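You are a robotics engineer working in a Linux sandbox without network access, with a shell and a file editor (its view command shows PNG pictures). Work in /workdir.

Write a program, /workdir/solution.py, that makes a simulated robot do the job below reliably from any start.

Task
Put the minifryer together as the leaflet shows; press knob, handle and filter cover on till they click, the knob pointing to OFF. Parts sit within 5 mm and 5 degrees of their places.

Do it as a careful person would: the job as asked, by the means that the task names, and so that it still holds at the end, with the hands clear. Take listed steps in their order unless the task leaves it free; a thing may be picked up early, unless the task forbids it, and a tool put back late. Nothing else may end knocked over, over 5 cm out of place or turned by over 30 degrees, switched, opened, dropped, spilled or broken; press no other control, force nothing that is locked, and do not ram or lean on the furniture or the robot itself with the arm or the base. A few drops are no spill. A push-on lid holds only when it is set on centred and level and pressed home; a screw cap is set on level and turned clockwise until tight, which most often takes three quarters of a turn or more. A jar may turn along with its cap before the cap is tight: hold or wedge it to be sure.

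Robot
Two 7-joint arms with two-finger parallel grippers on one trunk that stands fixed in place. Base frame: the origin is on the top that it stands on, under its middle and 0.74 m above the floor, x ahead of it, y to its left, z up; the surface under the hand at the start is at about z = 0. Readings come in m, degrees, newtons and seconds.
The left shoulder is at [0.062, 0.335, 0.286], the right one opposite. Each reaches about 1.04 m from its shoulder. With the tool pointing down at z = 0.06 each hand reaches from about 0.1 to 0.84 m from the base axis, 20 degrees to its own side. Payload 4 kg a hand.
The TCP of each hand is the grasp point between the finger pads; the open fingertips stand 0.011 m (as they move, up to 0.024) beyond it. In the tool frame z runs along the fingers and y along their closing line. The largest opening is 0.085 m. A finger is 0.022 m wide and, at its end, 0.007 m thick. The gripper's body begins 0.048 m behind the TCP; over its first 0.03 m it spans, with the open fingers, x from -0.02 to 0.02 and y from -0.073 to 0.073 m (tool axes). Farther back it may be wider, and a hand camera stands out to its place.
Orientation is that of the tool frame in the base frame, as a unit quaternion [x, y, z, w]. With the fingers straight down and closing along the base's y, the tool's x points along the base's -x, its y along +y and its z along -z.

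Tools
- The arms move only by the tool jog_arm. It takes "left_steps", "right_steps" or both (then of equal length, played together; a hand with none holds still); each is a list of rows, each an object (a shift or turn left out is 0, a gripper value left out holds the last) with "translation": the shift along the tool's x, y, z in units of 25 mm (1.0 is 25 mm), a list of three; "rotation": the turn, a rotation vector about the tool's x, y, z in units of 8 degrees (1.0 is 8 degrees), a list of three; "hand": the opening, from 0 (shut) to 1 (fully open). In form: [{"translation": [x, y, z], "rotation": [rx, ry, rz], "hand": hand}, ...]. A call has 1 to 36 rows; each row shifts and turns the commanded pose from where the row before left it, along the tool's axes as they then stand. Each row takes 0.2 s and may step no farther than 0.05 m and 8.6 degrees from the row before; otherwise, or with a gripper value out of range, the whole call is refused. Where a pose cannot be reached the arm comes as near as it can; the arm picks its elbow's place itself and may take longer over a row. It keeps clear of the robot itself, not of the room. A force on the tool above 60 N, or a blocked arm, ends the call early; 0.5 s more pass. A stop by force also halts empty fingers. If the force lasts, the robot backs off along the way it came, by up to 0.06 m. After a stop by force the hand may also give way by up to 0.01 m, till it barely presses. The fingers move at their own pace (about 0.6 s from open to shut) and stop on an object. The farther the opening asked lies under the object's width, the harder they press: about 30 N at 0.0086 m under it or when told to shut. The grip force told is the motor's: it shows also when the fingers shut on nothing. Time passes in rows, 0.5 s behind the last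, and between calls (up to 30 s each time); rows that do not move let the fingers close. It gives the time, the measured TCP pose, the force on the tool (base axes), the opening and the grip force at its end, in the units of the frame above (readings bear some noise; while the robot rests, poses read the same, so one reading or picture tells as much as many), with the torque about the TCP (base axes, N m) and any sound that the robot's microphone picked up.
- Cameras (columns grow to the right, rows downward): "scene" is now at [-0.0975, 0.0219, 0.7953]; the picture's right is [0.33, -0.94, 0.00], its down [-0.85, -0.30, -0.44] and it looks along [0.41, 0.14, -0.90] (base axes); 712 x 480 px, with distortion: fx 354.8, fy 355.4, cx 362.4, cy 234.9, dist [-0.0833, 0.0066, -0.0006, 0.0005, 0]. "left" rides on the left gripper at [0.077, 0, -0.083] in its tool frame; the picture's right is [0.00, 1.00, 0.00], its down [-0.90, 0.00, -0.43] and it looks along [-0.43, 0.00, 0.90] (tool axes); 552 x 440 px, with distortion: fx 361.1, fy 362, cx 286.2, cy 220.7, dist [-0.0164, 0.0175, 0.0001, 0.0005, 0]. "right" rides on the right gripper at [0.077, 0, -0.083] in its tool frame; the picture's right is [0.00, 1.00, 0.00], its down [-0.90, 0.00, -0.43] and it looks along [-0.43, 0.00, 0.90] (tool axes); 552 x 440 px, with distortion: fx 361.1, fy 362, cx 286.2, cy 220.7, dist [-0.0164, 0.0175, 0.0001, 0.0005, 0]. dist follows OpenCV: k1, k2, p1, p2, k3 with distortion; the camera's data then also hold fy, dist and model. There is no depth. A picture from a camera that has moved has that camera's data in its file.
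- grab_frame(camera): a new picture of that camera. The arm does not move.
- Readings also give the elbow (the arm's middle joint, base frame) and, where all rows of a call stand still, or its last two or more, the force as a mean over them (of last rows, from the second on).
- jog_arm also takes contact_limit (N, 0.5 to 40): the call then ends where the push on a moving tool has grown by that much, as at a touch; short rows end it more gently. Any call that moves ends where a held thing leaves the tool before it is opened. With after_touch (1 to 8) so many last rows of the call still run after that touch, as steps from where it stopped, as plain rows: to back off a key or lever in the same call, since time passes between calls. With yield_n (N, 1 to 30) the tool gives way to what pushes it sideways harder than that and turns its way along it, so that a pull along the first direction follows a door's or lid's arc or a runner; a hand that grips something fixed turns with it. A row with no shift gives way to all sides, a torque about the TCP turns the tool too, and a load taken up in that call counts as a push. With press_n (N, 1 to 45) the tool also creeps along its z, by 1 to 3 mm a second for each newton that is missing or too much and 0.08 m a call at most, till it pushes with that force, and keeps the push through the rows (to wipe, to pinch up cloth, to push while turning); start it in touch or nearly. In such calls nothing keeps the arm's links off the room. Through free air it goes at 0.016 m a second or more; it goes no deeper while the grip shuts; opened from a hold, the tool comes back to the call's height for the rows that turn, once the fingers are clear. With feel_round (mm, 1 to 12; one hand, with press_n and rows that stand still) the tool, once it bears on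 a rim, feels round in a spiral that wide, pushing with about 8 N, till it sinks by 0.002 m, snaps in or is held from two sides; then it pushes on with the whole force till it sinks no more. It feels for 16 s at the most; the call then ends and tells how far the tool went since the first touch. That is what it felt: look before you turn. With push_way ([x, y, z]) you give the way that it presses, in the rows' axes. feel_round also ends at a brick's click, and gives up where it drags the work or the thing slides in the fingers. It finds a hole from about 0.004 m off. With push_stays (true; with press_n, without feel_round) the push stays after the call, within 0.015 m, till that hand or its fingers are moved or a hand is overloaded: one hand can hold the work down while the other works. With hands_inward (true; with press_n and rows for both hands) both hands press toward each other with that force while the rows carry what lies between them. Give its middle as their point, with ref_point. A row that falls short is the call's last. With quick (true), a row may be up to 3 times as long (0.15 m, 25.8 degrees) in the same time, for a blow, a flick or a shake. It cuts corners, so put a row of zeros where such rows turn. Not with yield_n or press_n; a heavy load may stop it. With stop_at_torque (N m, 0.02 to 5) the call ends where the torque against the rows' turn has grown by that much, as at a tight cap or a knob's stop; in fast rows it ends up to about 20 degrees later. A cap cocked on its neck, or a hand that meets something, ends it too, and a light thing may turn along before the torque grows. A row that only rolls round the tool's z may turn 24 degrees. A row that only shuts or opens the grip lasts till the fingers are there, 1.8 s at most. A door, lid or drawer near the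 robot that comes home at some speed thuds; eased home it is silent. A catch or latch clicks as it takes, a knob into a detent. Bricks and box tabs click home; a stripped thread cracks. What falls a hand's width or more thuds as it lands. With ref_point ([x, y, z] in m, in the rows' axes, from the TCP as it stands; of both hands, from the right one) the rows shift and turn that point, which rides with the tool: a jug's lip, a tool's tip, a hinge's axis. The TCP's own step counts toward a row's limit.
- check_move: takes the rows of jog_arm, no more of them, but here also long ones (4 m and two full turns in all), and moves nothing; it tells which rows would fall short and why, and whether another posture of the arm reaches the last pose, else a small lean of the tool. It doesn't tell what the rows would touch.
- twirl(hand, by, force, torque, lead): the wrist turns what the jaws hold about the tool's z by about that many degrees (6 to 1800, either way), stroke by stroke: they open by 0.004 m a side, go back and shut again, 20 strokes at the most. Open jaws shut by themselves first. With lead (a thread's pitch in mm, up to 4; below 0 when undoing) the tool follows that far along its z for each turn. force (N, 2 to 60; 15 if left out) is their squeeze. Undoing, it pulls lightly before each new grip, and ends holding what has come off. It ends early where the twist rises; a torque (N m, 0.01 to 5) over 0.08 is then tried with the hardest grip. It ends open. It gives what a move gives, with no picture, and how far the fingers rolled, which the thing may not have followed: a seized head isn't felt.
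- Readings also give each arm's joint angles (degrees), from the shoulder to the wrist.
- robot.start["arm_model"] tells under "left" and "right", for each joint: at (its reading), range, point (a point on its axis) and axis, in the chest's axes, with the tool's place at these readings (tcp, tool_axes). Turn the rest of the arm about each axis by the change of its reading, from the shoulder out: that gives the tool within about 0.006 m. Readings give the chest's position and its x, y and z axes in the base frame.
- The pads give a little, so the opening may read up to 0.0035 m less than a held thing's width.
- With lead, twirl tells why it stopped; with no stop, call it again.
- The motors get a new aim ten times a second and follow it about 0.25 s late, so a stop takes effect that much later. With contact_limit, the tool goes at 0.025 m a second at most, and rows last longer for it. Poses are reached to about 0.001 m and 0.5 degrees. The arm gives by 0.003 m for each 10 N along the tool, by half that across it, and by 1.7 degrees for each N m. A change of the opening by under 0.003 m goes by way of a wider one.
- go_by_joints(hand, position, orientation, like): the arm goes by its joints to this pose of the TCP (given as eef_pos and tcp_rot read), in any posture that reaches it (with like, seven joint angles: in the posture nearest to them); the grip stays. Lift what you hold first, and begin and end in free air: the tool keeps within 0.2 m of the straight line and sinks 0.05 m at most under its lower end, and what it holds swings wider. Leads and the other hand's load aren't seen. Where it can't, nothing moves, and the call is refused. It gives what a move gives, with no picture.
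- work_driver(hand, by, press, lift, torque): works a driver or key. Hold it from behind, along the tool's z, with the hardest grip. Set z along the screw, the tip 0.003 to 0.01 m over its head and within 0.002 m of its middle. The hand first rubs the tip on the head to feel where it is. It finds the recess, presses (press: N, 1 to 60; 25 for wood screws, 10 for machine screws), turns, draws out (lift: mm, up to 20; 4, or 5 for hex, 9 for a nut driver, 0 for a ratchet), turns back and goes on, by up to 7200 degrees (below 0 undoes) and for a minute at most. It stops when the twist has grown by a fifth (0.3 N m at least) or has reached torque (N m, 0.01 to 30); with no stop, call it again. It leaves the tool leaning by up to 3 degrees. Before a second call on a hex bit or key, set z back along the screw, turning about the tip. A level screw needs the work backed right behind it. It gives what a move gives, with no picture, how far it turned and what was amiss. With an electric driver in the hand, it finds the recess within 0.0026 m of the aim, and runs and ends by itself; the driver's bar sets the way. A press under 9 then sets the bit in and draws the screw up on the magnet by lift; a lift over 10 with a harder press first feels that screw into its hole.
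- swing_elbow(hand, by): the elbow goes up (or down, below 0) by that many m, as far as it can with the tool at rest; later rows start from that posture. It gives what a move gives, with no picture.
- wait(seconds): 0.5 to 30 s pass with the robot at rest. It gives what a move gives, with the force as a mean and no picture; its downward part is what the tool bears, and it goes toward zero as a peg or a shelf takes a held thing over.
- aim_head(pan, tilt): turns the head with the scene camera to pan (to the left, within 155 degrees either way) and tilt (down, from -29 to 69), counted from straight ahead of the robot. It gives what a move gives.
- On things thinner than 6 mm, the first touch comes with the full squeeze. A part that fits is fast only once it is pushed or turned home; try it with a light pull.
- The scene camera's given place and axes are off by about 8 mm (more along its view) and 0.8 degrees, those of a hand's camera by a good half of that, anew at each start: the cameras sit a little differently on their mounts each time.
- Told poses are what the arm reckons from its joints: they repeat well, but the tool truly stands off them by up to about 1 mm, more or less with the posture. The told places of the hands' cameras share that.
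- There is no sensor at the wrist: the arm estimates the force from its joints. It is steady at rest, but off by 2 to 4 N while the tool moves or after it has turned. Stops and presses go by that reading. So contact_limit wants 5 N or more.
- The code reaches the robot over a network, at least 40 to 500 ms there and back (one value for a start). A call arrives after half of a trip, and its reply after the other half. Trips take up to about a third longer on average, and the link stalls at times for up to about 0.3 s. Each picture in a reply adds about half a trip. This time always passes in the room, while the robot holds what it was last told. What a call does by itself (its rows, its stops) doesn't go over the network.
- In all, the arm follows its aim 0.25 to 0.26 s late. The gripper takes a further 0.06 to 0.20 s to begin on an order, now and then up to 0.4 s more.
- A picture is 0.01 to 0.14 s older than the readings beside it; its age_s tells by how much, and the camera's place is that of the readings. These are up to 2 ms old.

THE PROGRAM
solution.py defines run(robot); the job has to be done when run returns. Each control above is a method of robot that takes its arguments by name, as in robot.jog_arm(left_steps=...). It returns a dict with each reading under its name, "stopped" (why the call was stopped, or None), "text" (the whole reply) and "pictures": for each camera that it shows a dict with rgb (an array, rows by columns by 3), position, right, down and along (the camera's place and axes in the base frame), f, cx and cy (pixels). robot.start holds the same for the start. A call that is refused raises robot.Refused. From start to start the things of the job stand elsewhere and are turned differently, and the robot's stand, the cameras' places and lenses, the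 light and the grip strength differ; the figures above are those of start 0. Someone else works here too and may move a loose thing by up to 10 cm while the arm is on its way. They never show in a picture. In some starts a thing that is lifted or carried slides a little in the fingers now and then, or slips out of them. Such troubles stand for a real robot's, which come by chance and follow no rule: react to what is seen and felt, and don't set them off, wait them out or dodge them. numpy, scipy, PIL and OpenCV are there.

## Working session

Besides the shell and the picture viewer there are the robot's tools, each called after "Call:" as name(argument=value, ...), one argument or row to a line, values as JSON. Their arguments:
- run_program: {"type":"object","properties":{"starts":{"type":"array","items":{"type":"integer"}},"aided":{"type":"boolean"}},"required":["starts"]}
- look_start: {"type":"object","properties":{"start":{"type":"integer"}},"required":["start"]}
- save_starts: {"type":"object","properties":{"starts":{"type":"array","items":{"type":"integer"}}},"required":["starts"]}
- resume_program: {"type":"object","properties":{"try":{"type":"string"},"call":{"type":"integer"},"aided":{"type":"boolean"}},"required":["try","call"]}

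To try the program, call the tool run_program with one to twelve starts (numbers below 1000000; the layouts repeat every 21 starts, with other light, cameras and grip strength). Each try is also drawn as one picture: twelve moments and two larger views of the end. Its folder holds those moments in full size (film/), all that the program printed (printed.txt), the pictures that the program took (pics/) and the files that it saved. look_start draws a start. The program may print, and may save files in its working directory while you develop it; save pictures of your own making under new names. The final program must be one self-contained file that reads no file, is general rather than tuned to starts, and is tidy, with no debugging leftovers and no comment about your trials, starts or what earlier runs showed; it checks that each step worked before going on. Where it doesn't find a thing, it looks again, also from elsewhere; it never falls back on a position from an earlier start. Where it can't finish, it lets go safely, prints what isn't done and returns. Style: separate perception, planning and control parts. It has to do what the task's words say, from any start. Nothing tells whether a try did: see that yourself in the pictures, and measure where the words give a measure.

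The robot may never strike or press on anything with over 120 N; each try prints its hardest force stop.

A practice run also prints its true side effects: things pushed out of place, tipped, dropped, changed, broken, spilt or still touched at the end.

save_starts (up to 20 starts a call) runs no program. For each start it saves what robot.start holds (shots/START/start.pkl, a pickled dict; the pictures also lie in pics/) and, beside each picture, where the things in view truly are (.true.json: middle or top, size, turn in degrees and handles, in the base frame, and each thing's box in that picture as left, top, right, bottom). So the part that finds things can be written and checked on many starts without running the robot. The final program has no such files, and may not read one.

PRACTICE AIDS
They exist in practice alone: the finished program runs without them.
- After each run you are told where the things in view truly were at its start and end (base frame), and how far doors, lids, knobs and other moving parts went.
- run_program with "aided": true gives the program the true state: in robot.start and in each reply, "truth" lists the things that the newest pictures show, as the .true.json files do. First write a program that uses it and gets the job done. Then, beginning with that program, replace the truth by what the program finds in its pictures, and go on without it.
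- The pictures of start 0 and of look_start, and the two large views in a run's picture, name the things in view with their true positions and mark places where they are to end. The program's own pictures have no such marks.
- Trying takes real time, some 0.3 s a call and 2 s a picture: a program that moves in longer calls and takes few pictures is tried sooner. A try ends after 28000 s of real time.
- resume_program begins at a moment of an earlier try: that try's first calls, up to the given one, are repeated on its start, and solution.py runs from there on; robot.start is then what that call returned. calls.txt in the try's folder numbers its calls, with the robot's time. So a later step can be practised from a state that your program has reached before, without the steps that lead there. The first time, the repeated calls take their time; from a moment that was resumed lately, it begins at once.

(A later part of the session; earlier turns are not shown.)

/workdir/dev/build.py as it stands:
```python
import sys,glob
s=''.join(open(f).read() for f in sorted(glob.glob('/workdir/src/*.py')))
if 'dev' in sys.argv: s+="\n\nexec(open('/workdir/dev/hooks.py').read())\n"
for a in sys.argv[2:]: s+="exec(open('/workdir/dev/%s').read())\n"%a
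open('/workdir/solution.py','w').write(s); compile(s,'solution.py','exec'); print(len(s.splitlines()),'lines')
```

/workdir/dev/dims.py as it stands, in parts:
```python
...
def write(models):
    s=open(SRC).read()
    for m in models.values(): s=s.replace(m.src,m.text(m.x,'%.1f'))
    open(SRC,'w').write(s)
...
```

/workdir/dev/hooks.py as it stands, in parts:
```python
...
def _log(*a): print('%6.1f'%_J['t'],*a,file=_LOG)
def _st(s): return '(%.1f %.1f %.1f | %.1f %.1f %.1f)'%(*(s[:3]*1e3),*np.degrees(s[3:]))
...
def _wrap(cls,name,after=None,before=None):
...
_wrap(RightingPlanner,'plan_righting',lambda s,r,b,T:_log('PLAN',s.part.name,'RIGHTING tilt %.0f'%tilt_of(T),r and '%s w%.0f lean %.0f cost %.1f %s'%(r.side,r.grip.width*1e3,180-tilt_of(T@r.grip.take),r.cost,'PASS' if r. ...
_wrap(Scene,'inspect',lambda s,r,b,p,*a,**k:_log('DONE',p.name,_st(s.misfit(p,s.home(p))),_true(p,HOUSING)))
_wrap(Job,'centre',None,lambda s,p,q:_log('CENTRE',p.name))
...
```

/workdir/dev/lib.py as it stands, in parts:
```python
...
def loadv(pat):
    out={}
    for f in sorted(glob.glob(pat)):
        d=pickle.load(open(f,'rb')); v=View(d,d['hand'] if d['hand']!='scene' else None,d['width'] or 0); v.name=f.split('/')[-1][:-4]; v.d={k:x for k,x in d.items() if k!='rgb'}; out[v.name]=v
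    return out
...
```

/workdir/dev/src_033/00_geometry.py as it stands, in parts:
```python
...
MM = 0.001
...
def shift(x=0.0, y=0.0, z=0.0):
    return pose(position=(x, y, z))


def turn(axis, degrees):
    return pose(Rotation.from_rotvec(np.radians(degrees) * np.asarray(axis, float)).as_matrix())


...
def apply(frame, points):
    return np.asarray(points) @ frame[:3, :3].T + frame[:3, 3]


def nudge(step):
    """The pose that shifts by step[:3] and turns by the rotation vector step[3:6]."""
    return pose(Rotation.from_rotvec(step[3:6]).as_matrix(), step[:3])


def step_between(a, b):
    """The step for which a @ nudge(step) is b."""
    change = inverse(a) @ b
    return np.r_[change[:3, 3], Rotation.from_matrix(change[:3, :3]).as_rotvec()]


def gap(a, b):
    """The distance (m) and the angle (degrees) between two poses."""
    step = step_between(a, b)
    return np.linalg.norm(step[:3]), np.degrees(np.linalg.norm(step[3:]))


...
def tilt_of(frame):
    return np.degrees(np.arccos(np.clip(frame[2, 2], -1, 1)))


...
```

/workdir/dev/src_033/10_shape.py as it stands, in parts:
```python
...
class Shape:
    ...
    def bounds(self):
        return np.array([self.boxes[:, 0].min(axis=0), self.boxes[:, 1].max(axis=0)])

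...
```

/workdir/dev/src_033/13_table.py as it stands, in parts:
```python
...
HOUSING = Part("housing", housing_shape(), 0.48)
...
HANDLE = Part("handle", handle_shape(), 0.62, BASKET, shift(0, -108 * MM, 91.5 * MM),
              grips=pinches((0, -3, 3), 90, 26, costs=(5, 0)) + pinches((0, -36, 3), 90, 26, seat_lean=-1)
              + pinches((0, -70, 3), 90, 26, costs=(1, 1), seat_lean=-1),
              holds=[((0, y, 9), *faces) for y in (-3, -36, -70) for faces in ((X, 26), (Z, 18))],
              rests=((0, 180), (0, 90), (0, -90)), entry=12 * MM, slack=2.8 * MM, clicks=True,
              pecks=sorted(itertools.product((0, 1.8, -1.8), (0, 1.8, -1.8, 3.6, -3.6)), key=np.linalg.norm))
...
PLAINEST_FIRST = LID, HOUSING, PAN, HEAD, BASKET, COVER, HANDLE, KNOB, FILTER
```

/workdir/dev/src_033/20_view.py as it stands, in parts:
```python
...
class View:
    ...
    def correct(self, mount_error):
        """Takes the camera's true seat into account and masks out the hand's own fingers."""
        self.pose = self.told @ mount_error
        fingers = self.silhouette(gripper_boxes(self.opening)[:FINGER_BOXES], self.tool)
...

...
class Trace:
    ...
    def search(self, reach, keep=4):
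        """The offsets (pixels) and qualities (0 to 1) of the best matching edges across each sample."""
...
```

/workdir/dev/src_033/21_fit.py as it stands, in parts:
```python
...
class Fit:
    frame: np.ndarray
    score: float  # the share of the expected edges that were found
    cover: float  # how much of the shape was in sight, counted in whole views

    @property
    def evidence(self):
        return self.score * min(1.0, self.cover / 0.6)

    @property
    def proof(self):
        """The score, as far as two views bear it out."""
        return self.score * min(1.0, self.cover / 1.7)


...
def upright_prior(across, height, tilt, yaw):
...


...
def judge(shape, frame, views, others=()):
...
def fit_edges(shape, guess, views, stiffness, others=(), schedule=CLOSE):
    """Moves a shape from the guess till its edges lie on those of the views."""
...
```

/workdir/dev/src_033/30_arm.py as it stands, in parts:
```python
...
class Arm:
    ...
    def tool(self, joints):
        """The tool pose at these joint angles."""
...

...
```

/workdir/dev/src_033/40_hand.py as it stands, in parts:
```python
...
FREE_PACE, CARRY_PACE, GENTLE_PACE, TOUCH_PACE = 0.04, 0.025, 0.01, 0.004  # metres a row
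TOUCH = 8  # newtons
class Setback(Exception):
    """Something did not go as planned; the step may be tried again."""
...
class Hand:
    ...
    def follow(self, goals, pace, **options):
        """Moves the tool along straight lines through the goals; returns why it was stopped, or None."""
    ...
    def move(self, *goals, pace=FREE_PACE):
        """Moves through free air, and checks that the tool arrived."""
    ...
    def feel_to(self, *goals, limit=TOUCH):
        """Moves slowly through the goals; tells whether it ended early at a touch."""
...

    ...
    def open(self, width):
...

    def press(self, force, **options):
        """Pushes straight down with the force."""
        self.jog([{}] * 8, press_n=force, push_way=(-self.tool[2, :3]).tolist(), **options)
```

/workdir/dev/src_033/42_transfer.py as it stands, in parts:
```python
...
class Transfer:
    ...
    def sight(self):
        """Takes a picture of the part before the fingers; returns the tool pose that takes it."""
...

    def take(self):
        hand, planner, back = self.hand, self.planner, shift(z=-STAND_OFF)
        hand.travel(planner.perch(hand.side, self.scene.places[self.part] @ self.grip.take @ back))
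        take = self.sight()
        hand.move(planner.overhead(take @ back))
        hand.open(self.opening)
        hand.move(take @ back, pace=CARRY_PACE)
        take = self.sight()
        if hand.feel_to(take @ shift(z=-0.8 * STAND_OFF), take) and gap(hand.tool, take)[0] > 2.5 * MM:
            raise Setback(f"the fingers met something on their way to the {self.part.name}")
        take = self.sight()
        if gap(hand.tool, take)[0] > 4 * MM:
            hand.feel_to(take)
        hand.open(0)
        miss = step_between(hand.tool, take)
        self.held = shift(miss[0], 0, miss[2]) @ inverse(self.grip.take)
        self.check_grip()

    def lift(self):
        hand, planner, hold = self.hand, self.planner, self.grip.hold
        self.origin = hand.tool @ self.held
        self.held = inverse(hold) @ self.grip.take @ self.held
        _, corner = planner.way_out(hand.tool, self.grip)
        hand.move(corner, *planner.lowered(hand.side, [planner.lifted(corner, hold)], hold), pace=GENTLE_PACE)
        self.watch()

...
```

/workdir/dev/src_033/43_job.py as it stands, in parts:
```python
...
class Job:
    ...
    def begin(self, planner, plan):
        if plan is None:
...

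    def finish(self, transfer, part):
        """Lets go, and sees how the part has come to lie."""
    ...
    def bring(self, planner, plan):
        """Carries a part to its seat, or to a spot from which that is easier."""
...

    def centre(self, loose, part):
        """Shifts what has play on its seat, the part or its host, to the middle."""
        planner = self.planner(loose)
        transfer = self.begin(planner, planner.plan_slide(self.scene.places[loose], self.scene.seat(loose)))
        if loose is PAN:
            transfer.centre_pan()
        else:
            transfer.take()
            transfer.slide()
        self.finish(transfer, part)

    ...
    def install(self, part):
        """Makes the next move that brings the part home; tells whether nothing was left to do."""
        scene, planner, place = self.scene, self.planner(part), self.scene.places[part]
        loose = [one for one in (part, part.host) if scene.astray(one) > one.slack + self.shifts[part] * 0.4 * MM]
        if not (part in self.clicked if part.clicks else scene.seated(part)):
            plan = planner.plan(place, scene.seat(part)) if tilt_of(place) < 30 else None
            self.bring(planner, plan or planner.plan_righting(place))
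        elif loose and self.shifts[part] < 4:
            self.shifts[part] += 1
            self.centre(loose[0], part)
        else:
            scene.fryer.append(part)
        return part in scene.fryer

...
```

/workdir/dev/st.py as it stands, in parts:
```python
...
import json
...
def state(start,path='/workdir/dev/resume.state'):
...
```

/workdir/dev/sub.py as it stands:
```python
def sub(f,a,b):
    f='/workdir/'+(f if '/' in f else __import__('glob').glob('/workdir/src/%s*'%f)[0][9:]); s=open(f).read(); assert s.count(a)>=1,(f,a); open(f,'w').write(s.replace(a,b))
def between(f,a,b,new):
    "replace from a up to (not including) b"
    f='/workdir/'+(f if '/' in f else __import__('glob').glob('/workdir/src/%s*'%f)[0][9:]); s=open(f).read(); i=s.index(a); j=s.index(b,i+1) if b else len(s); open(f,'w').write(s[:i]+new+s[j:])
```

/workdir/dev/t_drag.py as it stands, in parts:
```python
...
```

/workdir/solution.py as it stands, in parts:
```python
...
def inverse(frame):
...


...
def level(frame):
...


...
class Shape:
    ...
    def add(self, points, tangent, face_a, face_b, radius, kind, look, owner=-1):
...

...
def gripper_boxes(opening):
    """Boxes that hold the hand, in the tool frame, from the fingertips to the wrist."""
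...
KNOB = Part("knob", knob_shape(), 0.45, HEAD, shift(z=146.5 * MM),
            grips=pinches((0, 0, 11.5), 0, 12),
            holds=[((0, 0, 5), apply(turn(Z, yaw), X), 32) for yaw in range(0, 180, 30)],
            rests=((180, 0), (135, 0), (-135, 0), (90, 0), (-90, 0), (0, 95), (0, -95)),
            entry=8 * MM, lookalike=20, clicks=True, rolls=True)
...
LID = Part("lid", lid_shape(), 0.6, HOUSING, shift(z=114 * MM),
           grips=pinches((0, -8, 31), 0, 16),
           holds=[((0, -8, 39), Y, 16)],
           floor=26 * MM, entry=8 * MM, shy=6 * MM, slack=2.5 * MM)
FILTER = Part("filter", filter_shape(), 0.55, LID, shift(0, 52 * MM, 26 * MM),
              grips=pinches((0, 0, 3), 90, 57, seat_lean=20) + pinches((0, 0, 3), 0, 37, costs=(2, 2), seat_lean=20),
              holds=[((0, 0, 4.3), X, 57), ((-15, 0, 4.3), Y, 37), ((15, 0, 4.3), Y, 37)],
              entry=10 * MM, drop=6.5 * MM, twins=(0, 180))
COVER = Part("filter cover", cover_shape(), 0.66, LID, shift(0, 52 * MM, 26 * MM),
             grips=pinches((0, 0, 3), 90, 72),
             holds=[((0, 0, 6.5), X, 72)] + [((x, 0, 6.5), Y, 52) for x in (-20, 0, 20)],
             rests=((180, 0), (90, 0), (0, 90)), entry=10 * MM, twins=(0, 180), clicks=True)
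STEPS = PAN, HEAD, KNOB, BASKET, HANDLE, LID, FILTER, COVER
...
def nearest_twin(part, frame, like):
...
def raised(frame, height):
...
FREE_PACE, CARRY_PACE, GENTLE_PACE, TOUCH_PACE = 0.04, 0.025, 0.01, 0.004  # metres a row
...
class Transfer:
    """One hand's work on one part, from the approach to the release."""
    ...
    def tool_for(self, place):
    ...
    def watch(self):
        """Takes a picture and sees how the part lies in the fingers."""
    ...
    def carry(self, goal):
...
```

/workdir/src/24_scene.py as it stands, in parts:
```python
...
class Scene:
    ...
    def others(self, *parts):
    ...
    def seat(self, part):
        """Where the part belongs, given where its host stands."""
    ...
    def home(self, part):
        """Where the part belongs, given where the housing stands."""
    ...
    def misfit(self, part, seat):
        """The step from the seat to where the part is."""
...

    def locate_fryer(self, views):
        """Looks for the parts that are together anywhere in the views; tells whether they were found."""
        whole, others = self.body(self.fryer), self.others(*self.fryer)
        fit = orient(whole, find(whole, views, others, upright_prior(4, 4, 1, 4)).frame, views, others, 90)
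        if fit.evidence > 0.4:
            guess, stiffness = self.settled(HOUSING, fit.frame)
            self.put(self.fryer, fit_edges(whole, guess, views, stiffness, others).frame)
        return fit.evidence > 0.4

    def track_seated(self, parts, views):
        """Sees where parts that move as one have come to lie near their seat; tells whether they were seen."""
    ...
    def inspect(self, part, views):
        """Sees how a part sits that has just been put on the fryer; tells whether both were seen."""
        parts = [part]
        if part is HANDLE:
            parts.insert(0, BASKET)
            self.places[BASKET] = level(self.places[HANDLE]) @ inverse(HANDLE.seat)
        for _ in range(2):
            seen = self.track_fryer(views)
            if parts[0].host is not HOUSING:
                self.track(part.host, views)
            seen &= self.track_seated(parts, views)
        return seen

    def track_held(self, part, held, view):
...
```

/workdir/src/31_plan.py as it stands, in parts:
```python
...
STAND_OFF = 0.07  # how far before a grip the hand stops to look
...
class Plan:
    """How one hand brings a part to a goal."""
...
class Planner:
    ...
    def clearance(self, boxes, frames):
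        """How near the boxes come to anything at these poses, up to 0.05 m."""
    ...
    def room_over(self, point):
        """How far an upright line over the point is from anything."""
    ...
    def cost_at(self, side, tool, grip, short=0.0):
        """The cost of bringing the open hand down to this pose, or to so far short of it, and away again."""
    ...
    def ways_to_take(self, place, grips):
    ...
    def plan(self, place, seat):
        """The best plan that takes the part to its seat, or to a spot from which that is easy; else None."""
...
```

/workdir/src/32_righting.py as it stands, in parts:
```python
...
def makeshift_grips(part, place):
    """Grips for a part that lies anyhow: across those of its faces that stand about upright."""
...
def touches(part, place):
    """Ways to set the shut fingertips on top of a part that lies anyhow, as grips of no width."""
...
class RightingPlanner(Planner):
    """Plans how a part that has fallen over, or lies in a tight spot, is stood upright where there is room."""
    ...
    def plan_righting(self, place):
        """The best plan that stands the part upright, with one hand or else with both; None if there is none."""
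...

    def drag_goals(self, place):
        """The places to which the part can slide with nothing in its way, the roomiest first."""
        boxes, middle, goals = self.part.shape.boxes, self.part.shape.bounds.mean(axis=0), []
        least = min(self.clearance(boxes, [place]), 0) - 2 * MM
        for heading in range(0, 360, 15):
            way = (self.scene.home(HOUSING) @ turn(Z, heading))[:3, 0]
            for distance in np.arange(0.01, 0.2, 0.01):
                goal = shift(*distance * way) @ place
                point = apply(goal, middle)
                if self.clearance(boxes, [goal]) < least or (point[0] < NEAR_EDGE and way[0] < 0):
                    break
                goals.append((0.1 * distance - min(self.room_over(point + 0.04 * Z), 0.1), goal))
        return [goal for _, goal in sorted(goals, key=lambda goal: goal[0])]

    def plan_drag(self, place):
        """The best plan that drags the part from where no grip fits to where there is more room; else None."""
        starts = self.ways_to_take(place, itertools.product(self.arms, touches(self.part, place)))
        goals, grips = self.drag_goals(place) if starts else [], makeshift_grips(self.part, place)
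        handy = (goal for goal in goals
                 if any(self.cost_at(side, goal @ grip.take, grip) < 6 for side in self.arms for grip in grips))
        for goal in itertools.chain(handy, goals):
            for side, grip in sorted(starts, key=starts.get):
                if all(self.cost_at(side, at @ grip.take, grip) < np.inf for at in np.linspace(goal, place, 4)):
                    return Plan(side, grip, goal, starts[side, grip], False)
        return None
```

```bash
cd /workdir/dev; cat > tmp.py <<'EOF'
from sub import *
sub('42','''    def take(self):
        hand, planner, back = self.hand, self.planner, shift(z=-STAND_OFF)
''','''    def approach(self):
        """Brings the hand before the part; returns the tool pose that takes it."""
        hand, planner, back = self.hand, self.planner, shift(z=-STAND_OFF)
''')
sub('42','''        hand.move(take @ back, pace=CARRY_PACE)
        take = self.sight()
''','''        hand.move(take @ back, pace=CARRY_PACE)
        return self.sight()

    def take(self):
        hand, take = self.hand, self.approach()
''')
sub('42','''    def lift(self):''','''    def drag(self):
        """Draws the part along under the shut fingertips."""
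        hand, touch = self.hand, self.approach()
        if not hand.feel_to(shift(z=0.01) @ touch, shift(z=-0.012) @ touch):
            raise Setback(f"the fingers missed the {self.part.name}")
        way = shift(*(self.plan.goal - self.scene.places[self.part])[:2, 3])
        hand.follow([way @ hand.tool], TOUCH_PACE, press_n=TOUCH, push_way=hand.down)
        self.scene.places[self.part] = self.plan.goal

    def lift(self):''')
sub('40','''    @property
    def width(self):''','''    @property
    def down(self):
        """The way straight down, in the tool's axes."""
        return (-self.tool[2, :3]).tolist()

    @property
    def width(self):''')
sub('40','push_way=(-self.tool[2, :3]).tolist(), **options','push_way=self.down, **options')
sub('43','''    def centre(self, loose, part):''','''    def draw_out(self, planner):
        """Drags a part from a spot where no grip fits."""
        transfer = self.begin(planner, planner.plan_drag(self.scene.places[planner.part]))
        transfer.drag()
        self.finish(transfer, planner.part)

    def centre(self, loose, part):''')
sub('43','''            self.bring(planner, plan or planner.plan_righting(place))
''','''            plan = plan or planner.plan_righting(place)
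            if plan:
                self.bring(planner, plan)
            else:
                self.draw_out(planner)
''')
EOF
python tmp.py; python mkstate.py 033_start129 4 handle 313 316 319 | tail -2; python t_drag.py | head -3; cd ..; python dev/build.py dev; sed -n '282,300p' runs/033_start129/calls.txt | paste - - - -; for n in 304 313 316; do cut -c1-45 runs/033_start129/pics/${n}_left.json; echo; done; grep -c grab runs/033_start129/calls.txt; ls runs/033_start129/pics/*.png | grep -v /000 | grep -n "313_\|316_"; grep grab runs/033_start129/calls.txt | sed -n '65,69p'
```

```text
[(0.74, 3.0), (0.74, 3.0), (0.61, 2.7), (0.61, 2.7)]
[0.3693657  0.3477498  0.01690032] 47.33701048066363 -106.87258476761515 2
[(0.74, 46), (0.74, 46), (0.61, 93), (0.61, 93)] 9.51213026046753
None 3.3337209224700928
('left', np.float64(2.1278459980062445), np.float64(30.00000000000003), array([-0.15999895, -0.00058066,  0.        ])) 4.696699142456055
2228 lines
282 673.4 s wait	283 673.9 s grab_frame	284 690.0 s go_by_joints	285 691.4 s wait
286 691.9 s grab_frame	287 694.9 s go_by_joints	288 696.4 s wait	289 696.9 s grab_frame
290 701.5 s go_by_joints	291 703.0 s wait	292 703.5 s grab_frame	293 710.2 s go_by_joints
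294 711.7 s wait	295 712.1 s grab_frame	296 725.7 s go_by_joints	297 727.2 s wait
298 727.7 s grab_frame	299 735.0 s go_by_joints	300 740.2 s go_by_joints	
{"position": [0.4476, 0.3597, 0.1047], "right

{"position": [0.494, 0.3378, 0.4224], "right"

{"position": [0.5252, 0.5117, 0.4226], "right

194
67:runs/033_start129/pics/313_left.png
68:runs/033_start129/pics/316_left.png
262 630.1 s grab_frame
265 636.9 s grab_frame
274 653.7 s grab_frame
277 659.4 s grab_frame
280 668.3 s grab_frameTraceback (most recent call last):
  File "/workdir/dev/t_drag.py", line 7, in <module>
    for c,g in pl.drag_goals(T)[:40:3]: print(round(c,1),(g-T)[:2,3].round(3))
        ^^^
ValueError: too many values to unpack (expected 2)
```

Call:
resume_program(
  try="033_start129",
  call=276,
  aided=true,
)

```text
start 129: the program ran to its end; ended at 1394 s after 334 calls; force stops 0; side effects: none; picture: runs/034_start129/film.png
truly, at the start (base frame, m): minifryer housing middle [0.4, 0.234, 0.062], turned -90.0 degrees; oil pan middle [0.184, 0.552, 0.057], turned -146.0 degrees; control head middle [0.438, -0.285, 0.086], turned 143.0 degrees; small fry basket middle [0.46, 0.493, 0.06], turned -180.0 degrees; minifryer lid middle [0.424, -0.052, 0.034], turned -93.0 degrees; grease filter middle [0.241, -0.062, 0.013], turned 107.0 degrees; heat knob middle [0.264, -0.147, 0.019], turned -88.0 degrees; basket handle middle [0.187, 0.384, 0.016], turned 118.0 degrees; filter cover middle [0.179, 0.129, 0.007], turned 142.0 degrees; minifryer leaflet middle [0.649, 0.206, 0.133], turned -90.0 degrees; blue prep board middle [0.35, -0.118, 0.004], turned -93.0 degrees; white prep board middle [0.365, 0.524, 0.004], turned -90.0 degrees
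truly, at the end (base frame, m): minifryer housing middle [0.4, 0.234, 0.062], turned -90.0 degrees; oil pan middle [0.397, 0.234, 0.071], turned -90.0 degrees; control head middle [0.435, 0.234, 0.106], turned -90.0 degrees; small fry basket middle [0.367, 0.234, 0.087], turned -90.0 degrees; minifryer lid middle [0.399, 0.233, 0.14], turned -90.0 degrees; heat knob middle [0.511, 0.234, 0.186], turned -90.0 degrees; basket handle middle [0.251, 0.234, 0.136], turned -90.0 degrees; filter cover middle [0.451, 0.234, 0.147], turned 90.0 degrees
Trying again: the left arm was stopped: stopped in row 22 (left hand): the held thing left the tool; the commanded pose is now the measured one
```

```bash
cd /workdir; head -42 runs/034_start129/log.txt | cut -c1-190; grep "PLAN\|DONE\|CENTRE\|END\|SETBACK" runs/034_start129/log.txt | cut -c1-330
```

```text
   0.0 PLAN handle RIGHTING tilt 47 None
 667.7   v1 track handle True 0.62/0.4 (-0.0 0.3 0.0 | 0.3 1.4 -0.2) err(-0.4 -0.5 0.9 yaw 0.1 tilt 46.0/47)
 672.5     #5 l jog_arm {'hand': 0} z 249.6 w 0.0 F [-1.3, 0.2, 1.2] G 18.4  
 676.1   v2 track handle True 0.70/1.0 (-2.1 0.3 -0.1 | 0.1 1.7 0.5) err(0.2 0.3 -0.3 yaw 0.6 tilt 44.2/47)
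 682.3     #9 l jog_arm {'contact_limit': 8} z 52.3 w 0.0 F [0.2, 0.0, 0.1] G 17.7  STOP stopped in row 22 (left hand): the force on the tool changed by as much as was asked; the commanded p
 690.5     #10 l jog_arm {'press_n': 8} z 44.0 w 0.0 F [2.4, -1.1, 9.6] G 14.3  
 692.5     #11 l jog_arm {'press_n': 8} z 44.1 w 0.0 F [3.4, -0.2, 7.1] G 14.0  
 697.4     #13 l jog_arm {'hand': 85} z 247.4 w 85.0 F [-1.0, 0.5, -0.2] G 0.1  
 709.4   v5 track_fryer housing True 0.54/0.9 0.54/0.9 0.39/0.9 (0.3 0.3 -0.3 | 0.0 -0.0 -0.0) err(-1.1 0.0 0.5 yaw 0.2 tilt 0.0/0)
 709.4   v5 find_fallen handle 0.92/2.0 at [0.254 0.337 0.001] tilt 1 0.92/2.0 0.92/2.0 0.92/2.0  
 709.4   v5 accept handle False 0.92/2.0  err(-1.6 -0.2 0.2 yaw -0.1 tilt 0.0/0)
 709.4 PLAN handle None
 709.4 PLAN handle RIGHTING tilt 0 None
 735.3   v6 track handle True 0.88/1.0 (-2.0 1.9 -0.1 | 0.0 -0.0 0.1) err(0.7 1.3 0.1 yaw 0.0 tilt 0.0/0)
 739.7     #28 r jog_arm {'hand': 0} z 249.6 w 0.0 F [-1.4, 0.3, -1.0] G 18.2  
 743.3   v7 track handle True 0.75/1.0 (-0.4 0.6 -0.4 | 0.1 0.0 0.1) err(1.3 1.5 -0.3 yaw 0.1 tilt 0.1/0)
 749.5     #32 r jog_arm {'contact_limit': 8} z 44.3 w 0.0 F [-0.2, -1.1, 0.7] G 17.7  STOP stopped in row 22 (right hand): the force on the tool changed by as much as was asked; the command
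 751.7     #33 r jog_arm {'press_n': 8} z 44.1 w 0.0 F [0.5, 2.2, 6.9] G 14.1  
 757.8     #36 r jog_arm {'hand': 85} z 248.8 w 84.8 F [0.6, 0.4, -0.1] G 0.1  
 774.0   v10 track_fryer housing True 0.57/1.3 0.57/1.3 (-0.6 1.5 -1.1 | 0.0 0.0 0.1) err(0.5 0.7 -0.6 yaw 0.3 tilt 0.1/0)
 774.0   v10 find_fallen handle 0.95/1.9 at [ 0.263  0.323 -0.001] tilt 0 0.95/1.9 0.95/1.9 0.95/1.9  
 774.0   v10 accept handle False 0.94/1.9  err(0.1 0.7 -0.3 yaw 0.1 tilt 0.0/0)
 774.0 PLAN handle None
 774.0 PLAN handle RIGHTING tilt 0 None
 799.3   v11 track handle True 0.91/1.0 (-1.3 0.1 0.0 | -0.0 -0.0 0.1) err(0.4 1.9 -0.3 yaw 0.2 tilt 0.0/0)
 803.6     #50 r jog_arm {'hand': 0} z 248.3 w 0.0 F [0.7, -0.7, 0.8] G 19.3  
 807.2   v12 track handle True 0.76/1.0 (-0.2 0.5 -0.3 | 0.1 0.0 0.3) err(0.9 1.9 -0.6 yaw 0.5 tilt 0.1/0)
 813.4     #54 r jog_arm {'contact_limit': 8} z 44.3 w 0.0 F [0.1, 0.4, -0.7] G 19.2  STOP stopped in row 22 (right hand): the force on the tool changed by as much as was asked; the commande
 815.0     #55 r jog_arm {'press_n': 8} z 44.2 w 0.0 F [-0.1, 1.8, 8.8] G 14.0  
 821.1     #58 r jog_arm {'hand': 85} z 247.7 w 85.0 F [0.1, 0.1, -0.8] G 0.1  
 839.0   v15 track_fryer housing True 0.57/1.2 0.57/1.2 (-0.1 0.2 -0.3 | 0.0 0.0 0.0) err(0.7 0.7 -0.9 yaw 0.3 tilt 0.1/0)
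 839.0   v15 find_fallen handle 0.95/2.0 at [ 0.253  0.325 -0.001] tilt 0 0.95/2.0 0.95/2.0 0.95/2.0  
 839.0   v15 accept handle False 0.94/2.0  err(0.4 0.4 -0.3 yaw 0.1 tilt 0.0/0)
 839.0 PLAN handle None
 839.0 PLAN handle RIGHTING tilt 0 None
 862.6   v16 track handle True 0.85/1.0 (-0.8 0.3 -0.1 | -0.0 -0.1 0.2) err(0.8 1.0 -0.3 yaw 0.3 tilt 0.1/0)
 866.9     #72 r jog_arm {'hand': 0} z 248.3 w 0.0 F [-1.0, 0.5, -1.3] G 19.7  
 870.5   v17 track handle True 0.78/1.0 (-0.3 0.7 -0.4 | 0.1 -0.1 0.2) err(1.5 1.0 -0.8 yaw 0.5 tilt 0.2/0)
 876.6     #76 r jog_arm {'contact_limit': 8} z 44.6 w 0.0 F [-0.5, 0.2, 1.6] G 19.6  STOP stopped in row 22 (right hand): the force on the tool changed by as much as was asked; the commande
 878.1     #77 r jog_arm {'press_n': 8} z 44.3 w 0.0 F [0.2, 1.5, 6.4] G 13.8  
 884.4     #80 r jog_arm {'hand': 85} z 247.1 w 85.0 F [-2.4, 0.5, -0.5] G 0.0  
 900.5   v20 track_fryer housing True 0.58/1.1 0.58/1.1 (-0.2 -0.1 -0.2 | 0.0 0.0 -0.0) err(0.6 0.9 -1.1 yaw 0.3 tilt 0.1/0)
   0.0 PLAN handle RIGHTING tilt 47 None
 709.4 PLAN handle None
 709.4 PLAN handle RIGHTING tilt 0 None
 774.0 PLAN handle None
 774.0 PLAN handle RIGHTING tilt 0 None
 839.0 PLAN handle None
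 839.0 PLAN handle RIGHTING tilt 0 None
 900.5 PLAN handle right grip 17 lean 10 cost 7.9 seat
 977.3 DONE handle (-0.0 0.5 0.2 | -0.3 0.2 0.5) TRUE(-0 0 1 yaw 0 tilt 0)
 977.3 PLAN lid left grip 5 lean 0 cost 0.1 seat
1022.3 SETBACK the left arm was stopped: stopped in row 22 (left hand): the held thing left the tool; the commanded pose is now the measured one
1038.2 PLAN lid left grip 16 lean 0 cost 0.1 seat
1112.8 DONE lid (0.5 -3.0 -0.8 | 0.0 0.2 0.1) TRUE(1 1 0 yaw 0 tilt 0)
1112.8 CENTRE lid
1157.6 DONE lid (0.7 0.0 -0.9 | -0.0 0.2 0.1) TRUE(1 4 0 yaw 0 tilt 0)
1157.6 PLAN filter left grip 5 lean 0 cost 0.2 seat
1234.6 DONE filter (0.8 1.0 -0.3 | 0.0 -0.0 0.8) TRUE(1 4 0 yaw 1 tilt 0)
1234.6 PLAN filter cover right grip 17 lean 10 cost 1.6 seat
1314.7 DONE filter cover (0.3 0.8 -1.3 | 0.0 -0.0 0.1) TRUE(0 4 0 yaw -0 tilt 0)
1327.5 DONE handle (0.7 -3.0 0.3 | -0.3 0.2 0.4) TRUE(-0 0 1 yaw 0 tilt 0)
1327.5 CENTRE handle
1376.6 DONE handle (-0.2 1.7 -0.3 | -0.4 0.5 -0.4) TRUE(-0 4 1 yaw 0 tilt 0)
1388.9 DONE filter cover (0.5 0.5 -0.4 | 0.0 0.0 0.3) TRUE(0 4 0 yaw -0 tilt 0)
1394.0 END real 819 s pan TRUE(0 2 -0 yaw 0 tilt 0) control head TRUE(0 3 1 yaw 0 tilt 0) knob TRUE(0 2 1 yaw 0 tilt 0) basket TRUE(0 5 -0 yaw 0 tilt 0) handle TRUE(-0 4 1 yaw 0 tilt 0) lid TRUE(1 4 0 yaw 0 tilt 0) filter TRUE(0 4 0 yaw 1 tilt 0) filter cover TRUE(0 4 0 yaw -0 tilt 0)
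```

```bash
cd /workdir/dev; cat > t_done.py <<'EOF'
import glob,re,sys,numpy as np
from collections import defaultdict
np.set_printoptions(suppress=True,linewidth=220,precision=1)
E=defaultdict(list);F=defaultdict(list)
for d in sorted(sum((glob.glob('/workdir/runs/'+g) for g in sys.argv[1:]),[])):
    for l in open(d+'/log.txt'):
        m=re.search(r'DONE (.*?) \((\S+) (\S+) .*TRUE\((\S+) (\S+)',l)
        if m: E[m[1]].append([float(m[2])-float(m[4]),float(m[3])-float(m[5])])
        if ' END ' in l:
            for m in re.finditer(r'([a-z ]+) TRUE\((\S+) (\S+) (\S+) yaw (\S+) tilt (\d+)',l.split(' s ',1)[1]): F[m[1].strip()].append([float(x) for x in m.groups()[1:]])
for k,v in E.items():
    v=np.array(v); f=np.array(F[k]); print('%-13s est-true mean %s sd %s max %s | end x %s y %s'%(k,v.mean(0),v.std(0),abs(v).max(0),f[:,0].astype(int),f[:,1].astype(int)))
EOF
python t_done.py '029*' '030*' '032*'
```

```text
pan           est-true mean [ 0.  -0.4] sd [0.6 0.6] max [1.5 1.6] | end x [ 2  0  0  0  0  1 -1  1  1  1 -1 -1 -1  1  1 -1] y [-1  1 -1  2  1 -1  1  0  1  1  1  1 -1  1  1  0]
control head  est-true mean [-0.2  0.2] sd [1.  1.2] max [1.7 2.6] | end x [ 0  0 -2 -1  0  0  0  1  0  1  0  1  0  0  1  0] y [1 2 1 2 1 1 1 1 2 2 1 3 1 1 1 1]
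knob          est-true mean [-0.1 -0.2] sd [0.8 0.5] max [1.8 1.1] | end x [ 0  0 -1  0  0  0  0  0  0  1 -1  1  0  0  1 -1] y [ 0  1 -1  2 -1 -1  0  0 -1  1 -1  2 -1  0  0 -1]
basket        est-true mean [0.1 0.2] sd [0.5 0.5] max [1.1 1.4] | end x [ 0  1  2  0  1  2 -2  2  0  2 -1 -1  1  1  1  1] y [-1  0  0  0 -1  1 -2 -1  1  1  0 -2 -1 -1 -2  0]
handle        est-true mean [-0.1  0.4] sd [0.7 0.7] max [1.4 2.1] | end x [ 0  1  1  0 -1  1  0  0  0 -1  0 -1  1  0  0  1] y [ 0  0  0  0  0  0 -3 -2  1  0  0 -1  0  0 -1  1]
lid           est-true mean [-0.1 -0.1] sd [0.5 0.7] max [1.1 1.6] | end x [ 0  1  0  0  2  0  1  1  0  1  0 -2 -2  0  1 -1] y [ 2  0 -2  2 -1 -2  0 -1  2  0  1  0  0  2  0  0]
filter        est-true mean [-0.1 -0.2] sd [0.5 0.6] max [1.1 1.5] | end x [ 1  1  0  1  1  0  0  1 -1  1  1 -2 -1  1  2 -3] y [ 1  1  0  3  1 -1  1  0  3  1  2 -1  1  1  0  1]
filter cover  est-true mean [-0.2 -0.3] sd [0.6 0.8] max [1.5 1.7] | end x [ 0  1 -2  1  2  0  0  0 -1  2  0 -1 -1  1  1 -2] y [ 2  1 -1  2  0 -2  1 -1  2  0  1  1  0  2 -1  1]
```

```bash
cd /workdir/dev; cat t_snap.py
```

```text
# t_snap.py runglob part : outcome of each descent
import glob,re,sys
for part in sys.argv[2:]:
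  print(part)
  for f in sorted(glob.glob('/workdir/runs/%s/log.txt'%sys.argv[1])):
    L=open(f).read().split('\n'); cur=None; out=''
    for i,l in enumerate(L):
        if m:=re.search(r'PLAN (.*) (l|r)\w+ grip (\S+) lean (\S+) cost (\S+) (\w+)',l): cur=m
        if cur and cur[1]==part and (' track' in l and 'track '+part not in l) and 'contact_limit' in L[i+1]:
            s=''
            for k in L[i+1:i+12]:
                if '#' not in k or "'hand'" in k: break
                z=re.search(r' z (\S+).*F (\[.*?\])',k); s+=' %s%.0f%s'%('feel' if 'feel_r' in k else 'press' if 'press_n' in k else 'd',float(z[1]),'*' if 'snap' in k else '')
                if 'snap' in k: break
            out+=' ['+cur[2]+cur[3]+s+']'
    if out: print(f.split('/')[-2][9:]+out,end='; ')
  print()
```

```bash
cd /workdir/dev; cat > t_insp.py <<'EOF'
# replays the end of each inspection; compares the misfit by the fryer body with that by the housing alone
from st import *
Q={p.name:p for p in PLAINEST_FIRST}; E=defaultdict(list); np.set_printoptions(precision=1)
for d in sorted(sum((glob.glob('/workdir/runs/'+g) for g in sys.argv[1:]),[])):
    n=0
    for l in open(d+'/log.txt'):
        if m:=re.search(r' v(\d+) ',l): n=int(m[1])
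        m=re.search(r'DONE (.*?) \((\S+) (\S+) .*TRUE\((\S+) (\S+)',l)
        if not m: continue
        p=Q[m[1]]; arms,S=state(int(d.split('start')[1]),d+'/v/%03d.state'%n); V=[loadv(d+'/v/%03d.pkl'%k).popitem()[1] for k in (n-1,n)]
        for v in V: v.correct(nudge(S.mounts[v.hand]))
        true=np.array([float(m[4]),float(m[5])]); a=S.misfit(p,S.home(p))[:2]*1e3-true
        f=fit_edges(HOUSING.shape,S.places[HOUSING],V,upright_prior(1.5,.2,.02,.5),S.others(HOUSING)); S.places[HOUSING]=f.frame
        b=S.misfit(p,S.home(p))[:2]*1e3-true; E[p.name].append([*a,*b])
        if max(abs(np.r_[a,b]))>2.2: print(d[-12:],p.name,a,b,'%.2f/%.1f'%(f.score,f.cover))
for k,v in E.items(): v=np.array(v); print('%-13s mean %s sd %s max %s'%(k,v.mean(0),v.std(0),abs(v).max(0)))
EOF
python t_insp.py '030*' '032*' '034*'
```

```text
032_start102 control head [1.7 2.1] [0.9 2.5] 0.69/0.4
032_start104 control head [-1.6  0.8] [-3.3  1.6] 0.63/0.3
032_start106 control head [-1.4  0.9] [-2.7  0.6] 0.63/0.3
032_start106 control head [-1.1 -1. ] [-3.  -0.8] 0.65/0.3
032_start106 knob [-1.4 -1. ] [-2.4 -1.9] 0.77/0.3
032_start108 control head [-1.2  2.6] [-1.   2.8] 0.78/0.2
034_start129 lid [-0.5 -4. ] [-0.4 -1.3] 0.80/0.2
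034_start129 lid [-0.3 -4. ] [-0.3 -1.1] 0.81/0.2
034_start129 filter [-0.2 -3. ] [-0.2 -0.7] 0.78/0.3
034_start129 filter cover [ 0.3 -3.2] [ 1.1 -0.5] 0.72/0.4
034_start129 handle [ 0.7 -3. ] [1. 1.] 0.72/0.4
034_start129 handle [-0.2 -2.3] [0.2 0.6] 0.81/0.2
034_start129 filter cover [ 0.5 -3.5] [ 0.8 -1.6] 0.70/0.2
pan           mean [ 0.1 -0.4  0.1 -0.4] sd [0.5 0.7 0.6 0.7] max [1.  1.6 1.1 1.6]
control head  mean [-0.2  0.2 -1.   0.2] sd [1.  1.2 1.2 1.4] max [1.7 2.6 3.3 2.8]
knob          mean [-0.1 -0.2 -0.7 -0.2] sd [0.8 0.5 1.2 0.8] max [1.8 1.1 2.4 1.9]
basket        mean [0.1 0.2 0.  0.2] sd [0.5 0.6 0.5 0.7] max [1.1 1.4 1.4 1.5]
handle        mean [0.  0.2 0.1 0.5] sd [0.7 1.  0.8 0.7] max [1.4 3.  1.6 1.6]
lid           mean [-0.1 -0.6 -0.8  0.2] sd [0.5 1.5 0.6 0.9] max [1.  4.  1.6 2. ]
filter        mean [-0.1 -0.4 -0.2 -0.4] sd [0.5 0.9 0.6 0.7] max [1.1 3.  1.3 1.8]
filter cover  mean [-0.1 -0.5 -0.2 -0.4] sd [0.6 1.1 0.7 0.6] max [1.5 3.5 1.6 1.6]
```

```bash
cd /workdir/dev; python - <<'EOF'
s=open('t_insp.py').read()
s=s.replace("        f=fit_edges(","        j=judge(HOUSING.shape,S.places[HOUSING],V,S.others(HOUSING)); f=fit_edges(")
s=s.replace("if max(abs(np.r_[a,b]))>2.2: print(d[-12:],p.name,a,b,'%.2f/%.1f'%(f.score,f.cover))","if f.score-j.score>.12: print(d[-12:],p.name,a,b,'%.2f -> %.2f/%.1f'%(j.score,f.score,f.cover))")
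open('t_insp.py','w').write(s)
EOF
python t_insp.py '029*' '030*' '032*' '034*' | grep -v mean
```

```text
/030_start98 lid [-0.6 -0.1] [-1.2  0.5] 0.58 -> 0.72/0.2
032_start105 lid [-0.4 -1.6] [-1.2 -0.3] 0.58 -> 0.73/0.2
032_start108 lid [-0.  -1.1] [-1.5 -0.3] 0.59 -> 0.74/0.2
032_start111 lid [-0.  -0.3] [-1.3  0.4] 0.50 -> 0.63/0.3
032_start112 control head [-0.8  1.1] [-2.1 -0.2] 0.56 -> 0.69/0.2
032_start112 lid [-0.4  0.4] [-1.4  0.9] 0.62 -> 0.78/0.2
032_start115 handle [-0.5 -0.5] [-0.5  0.1] 0.69 -> 0.81/0.2
032_start115 filter cover [ 0.7 -1.5] [-1.3 -0.6] 0.54 -> 0.67/0.2
032_start115 handle [-1.  -0.4] [-1.1 -0. ] 0.60 -> 0.74/0.4
032_start115 filter cover [ 0.5 -1.5] [-1.2  0.3] 0.53 -> 0.65/0.3
034_start129 lid [-0.5 -4. ] [-0.4 -1.3] 0.56 -> 0.80/0.2
034_start129 lid [-0.3 -4. ] [-0.3 -1.1] 0.62 -> 0.81/0.2
034_start129 filter [-0.2 -3. ] [-0.2 -0.7] 0.56 -> 0.78/0.3
034_start129 filter cover [ 0.3 -3.2] [ 1.1 -0.5] 0.42 -> 0.72/0.4
034_start129 handle [-0.2 -2.3] [0.2 0.6] 0.62 -> 0.81/0.2
034_start129 filter cover [ 0.5 -3.5] [ 0.8 -1.6] 0.51 -> 0.70/0.2
```

```bash
cd /workdir/dev; cat > tmp.py <<'EOF'
from sub import *
sub('24','''    def locate_fryer(self, views):''','''    def track_housing(self, views):
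        """Corrects the place of the housing alone, where parts that shifted in it have drawn the fryer's fit along."""
        place, others = self.places[HOUSING], self.others(HOUSING)
        fit = fit_edges(HOUSING.shape, place, views, upright_prior(1.5, 0.2, 0.02, 0.5), others)
        if fit.cover > 0.15 and fit.score > max(judge(HOUSING.shape, place, views, others).score + 0.15, 0.65):
            self.places[HOUSING] = fit.frame

    def locate_fryer(self, views):''')
sub('24','''            seen &= self.track_seated(parts, views)
''','''            seen &= self.track_seated(parts, views)
        self.track_housing(views)
''')
between('32','    def drag_goals',None,'''    def drag_goals(self, place):
        """Yields the places to which the part can slide with nothing in its way."""
        boxes = self.part.shape.boxes
        least = min(self.clearance(boxes, [place]), 0) - 2 * MM
        for heading in range(0, 360, 15):
            way = (self.scene.home(HOUSING) @ turn(Z, heading))[:3, 0]
            for distance in np.r_[10:40:10, 40:200:20] * MM:
                goal = shift(*distance * way) @ place
                if self.clearance(boxes, [goal]) < least or goal[0, 3] < min(NEAR_EDGE, place[0, 3]):
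                    break
                yield goal

    def plan_drag(self, place):
        """The best plan that drags the part from where no grip fits to where there is more room; else None."""
        starts = self.ways_to_take(place, itertools.product(self.arms, touches(self.part, place)))
        grips = list(itertools.product(self.arms, makeshift_grips(self.part, place)))

        def cost(goal):
            taking = min([self.cost_at(side, goal @ grip.take, grip) for side, grip in grips] + [15])
            room = self.room_over(apply(goal, self.part.shape.bounds.mean(axis=0)) + 0.04 * Z)
            return taking + 5 * gap(place, goal)[0] - 40 * min(room, 0.1)

        for goal in sorted(self.drag_goals(place), key=cost) if starts else ():
            for side, grip in sorted(starts, key=starts.get):
                if all(self.cost_at(side, at @ grip.take, grip) < np.inf for at in np.linspace(goal, place, 5)):
                    return Plan(side, grip, goal, starts[side, grip], False)
        return None


''')
sub('dev/hooks.py',"_wrap(Scene,'inspect'","""_wrap(RightingPlanner,'plan_drag',lambda s,r,b,T:_log('PLAN',s.part.name,'DRAG',r and '%s lean %.0f by %s'%(r.side,180-tilt_of(T@r.grip.take),(r.goal-T)[:2,3].round(3))))
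_wrap(Scene,'track_housing',lambda s,r,b,v:b is s.places[HOUSING] or _log('  HOUSING corrected',_st(step_between(b,s.places[HOUSING]))),lambda s,v:s.places[HOUSING])
_wrap(Scene,'inspect'""")
EOF
python tmp.py; cat > tmp.py <<'EOF'
from st import *
arms,S=state(129,'/workdir/runs/034_start129/v/005.state'); p=HANDLE; T=S.places[p]; t0=time.time()
for k in range(3):
    S.places[p]=T; pl=RightingPlanner(arms,p,S,defaultdict(float)); r=pl.plan(T,S.seat(p)) or pl.plan_righting(T)
    if r: print('grip',r.cost); break
    r=pl.plan_drag(T); print(r.side,(r.goal-T)[:2,3],time.time()-t0); T=r.goal
EOF
export OMP_NUM_THREADS=1 OPENBLAS_NUM_THREADS=1; python tmp.py & python t_case.py 0 1 2 3; wait
```

```text
right [-0.02820041 -0.02836789] 34.955920457839966
grip 3.9318777269371195
43 handle [0.401 0.168 0.   ] [takes 0 best tips/body [-1.5  0.7]] drag180 GRIP 63s
51 handle [0.322 0.116 0.008] [takes 0 best tips/body [-7.1 -4.4]] drag30 GRIP 51s
55 handle [0.318 0.21  0.038] [takes 0 best tips/body [  2.  -13.5]] drag20 [takes 0 best tips/body [ 3.5 -1.1]] drag10 [takes 0 best tips/body [3.5 1.1]] drag10 109s
60 handle [0.45  0.235 0.05 ] [takes 0 best tips/body [ -6.6 -15. ]] drag40 [takes 0 best tips/body [ 3.6 -0.9]] drag10 GRIP 70s
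```

```bash
cd /workdir/dev; rm -f resume.state; cat x_flip.py | head -20; cat > x_tight.py <<'EOF'
# experiment: drop parts beside or into the fryer, once each
_ins=Transfer.insert; _dropped=set()
def _insert(self):
    p=self.part; S=self.scene
    if p in _dropped or p not in (KNOB,HANDLE,FILTER,COVER,LID): return _ins(self)
    _dropped.add(p); H=level(S.places[HOUSING]); rng=np.random.default_rng(int(abs(H[0,3])*1e6)+STEPS.index(p))
    sx=np.sign(apply(inverse(H),self.hand.tool[:3,3])[0])
    if p is LID: x,y,yaw=sx*.025,-.025,12
    elif p is HANDLE and rng.random()<.5: x,y,yaw=sx*.025,.025,0
    else: x,y,yaw=sx*(.098+p.shape.bounds[1,0]),rng.uniform(-.02,.04),0
    goal=nearest_twin(p,H@shift(x,y,0)@turn(Z,yaw),self.plan.goal)
    self.carry(goal); tool=self.tool_for(goal); z=self.hand.tool[2,3]
    ok=lambda T:min(self.planner.clearance(gripper_boxes(min(self.grip.width+.015,.085)),[T]),self.planner.clearance(p.shape.boxes,[T@self.held]))>.006
    while ok(raised(tool,z-.01)) and z>tool[2,3]+.02: z-=.01
    self.hand.move(raised(tool,z+(.04 if p is LID else 0)),pace=GENTLE_PACE); self.watch(); self.hand.open(self.grip.width+.015); self.held=None
    raise Setback('dropped on purpose: '+p.name)
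Transfer.insert=_insert
EOF
cd ..; python dev/build.py dev x_tight.py; tail -3 solution.py
```

```text
def _flip(pl,place,seat):
    part=pl.part; flip=part.shape.top_view(part.rests[0])[0]
    takes=pl.ways_to_take(place,itertools.product(pl.arms,makeshift_grips(part,place)))
    goals=[spot@shift(*part.shape.bounds.mean(axis=0)[:2])@flip for spot in pl.free_spots]
    plans=sorted(pl.ways_to_leave(goals,list(itertools.product(pl.arms,makeshift_grips(part,flip))),False),key=lambda p:-p.cost)
    st={(p.side,p.grip):p for p in plans}; best=None
    pairs=[(takes[side,grip]+then.grip.cost+then.cost,side,grip,then) for side,grip in takes for then in st.values() if then.side!=side]
    for cost,*pair in sorted(pairs,key=lambda p:p[0]):
        if best and cost>best.cost-.3: break
        plan=pl.meeting(*pair)
        if plan.cost+cost<(best.cost if best else np.inf): best=replace(plan,cost=plan.cost+cost)
    _log('X flip',part.name,best and best.cost); return best
def _run(self):
    self.survey(); S=self.scene; C=self.crew; plan=Planner.plan
    for part in (KNOB,HANDLE,COVER):
      try:
        Planner.plan=_flip
        try: self.bring(part)
        except Setback as e: self.break_off(e); self.search(part)
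        Planner.plan=plan
2239 lines

exec(open('/workdir/dev/hooks.py').read())
exec(open('/workdir/dev/x_tight.py').read())
```

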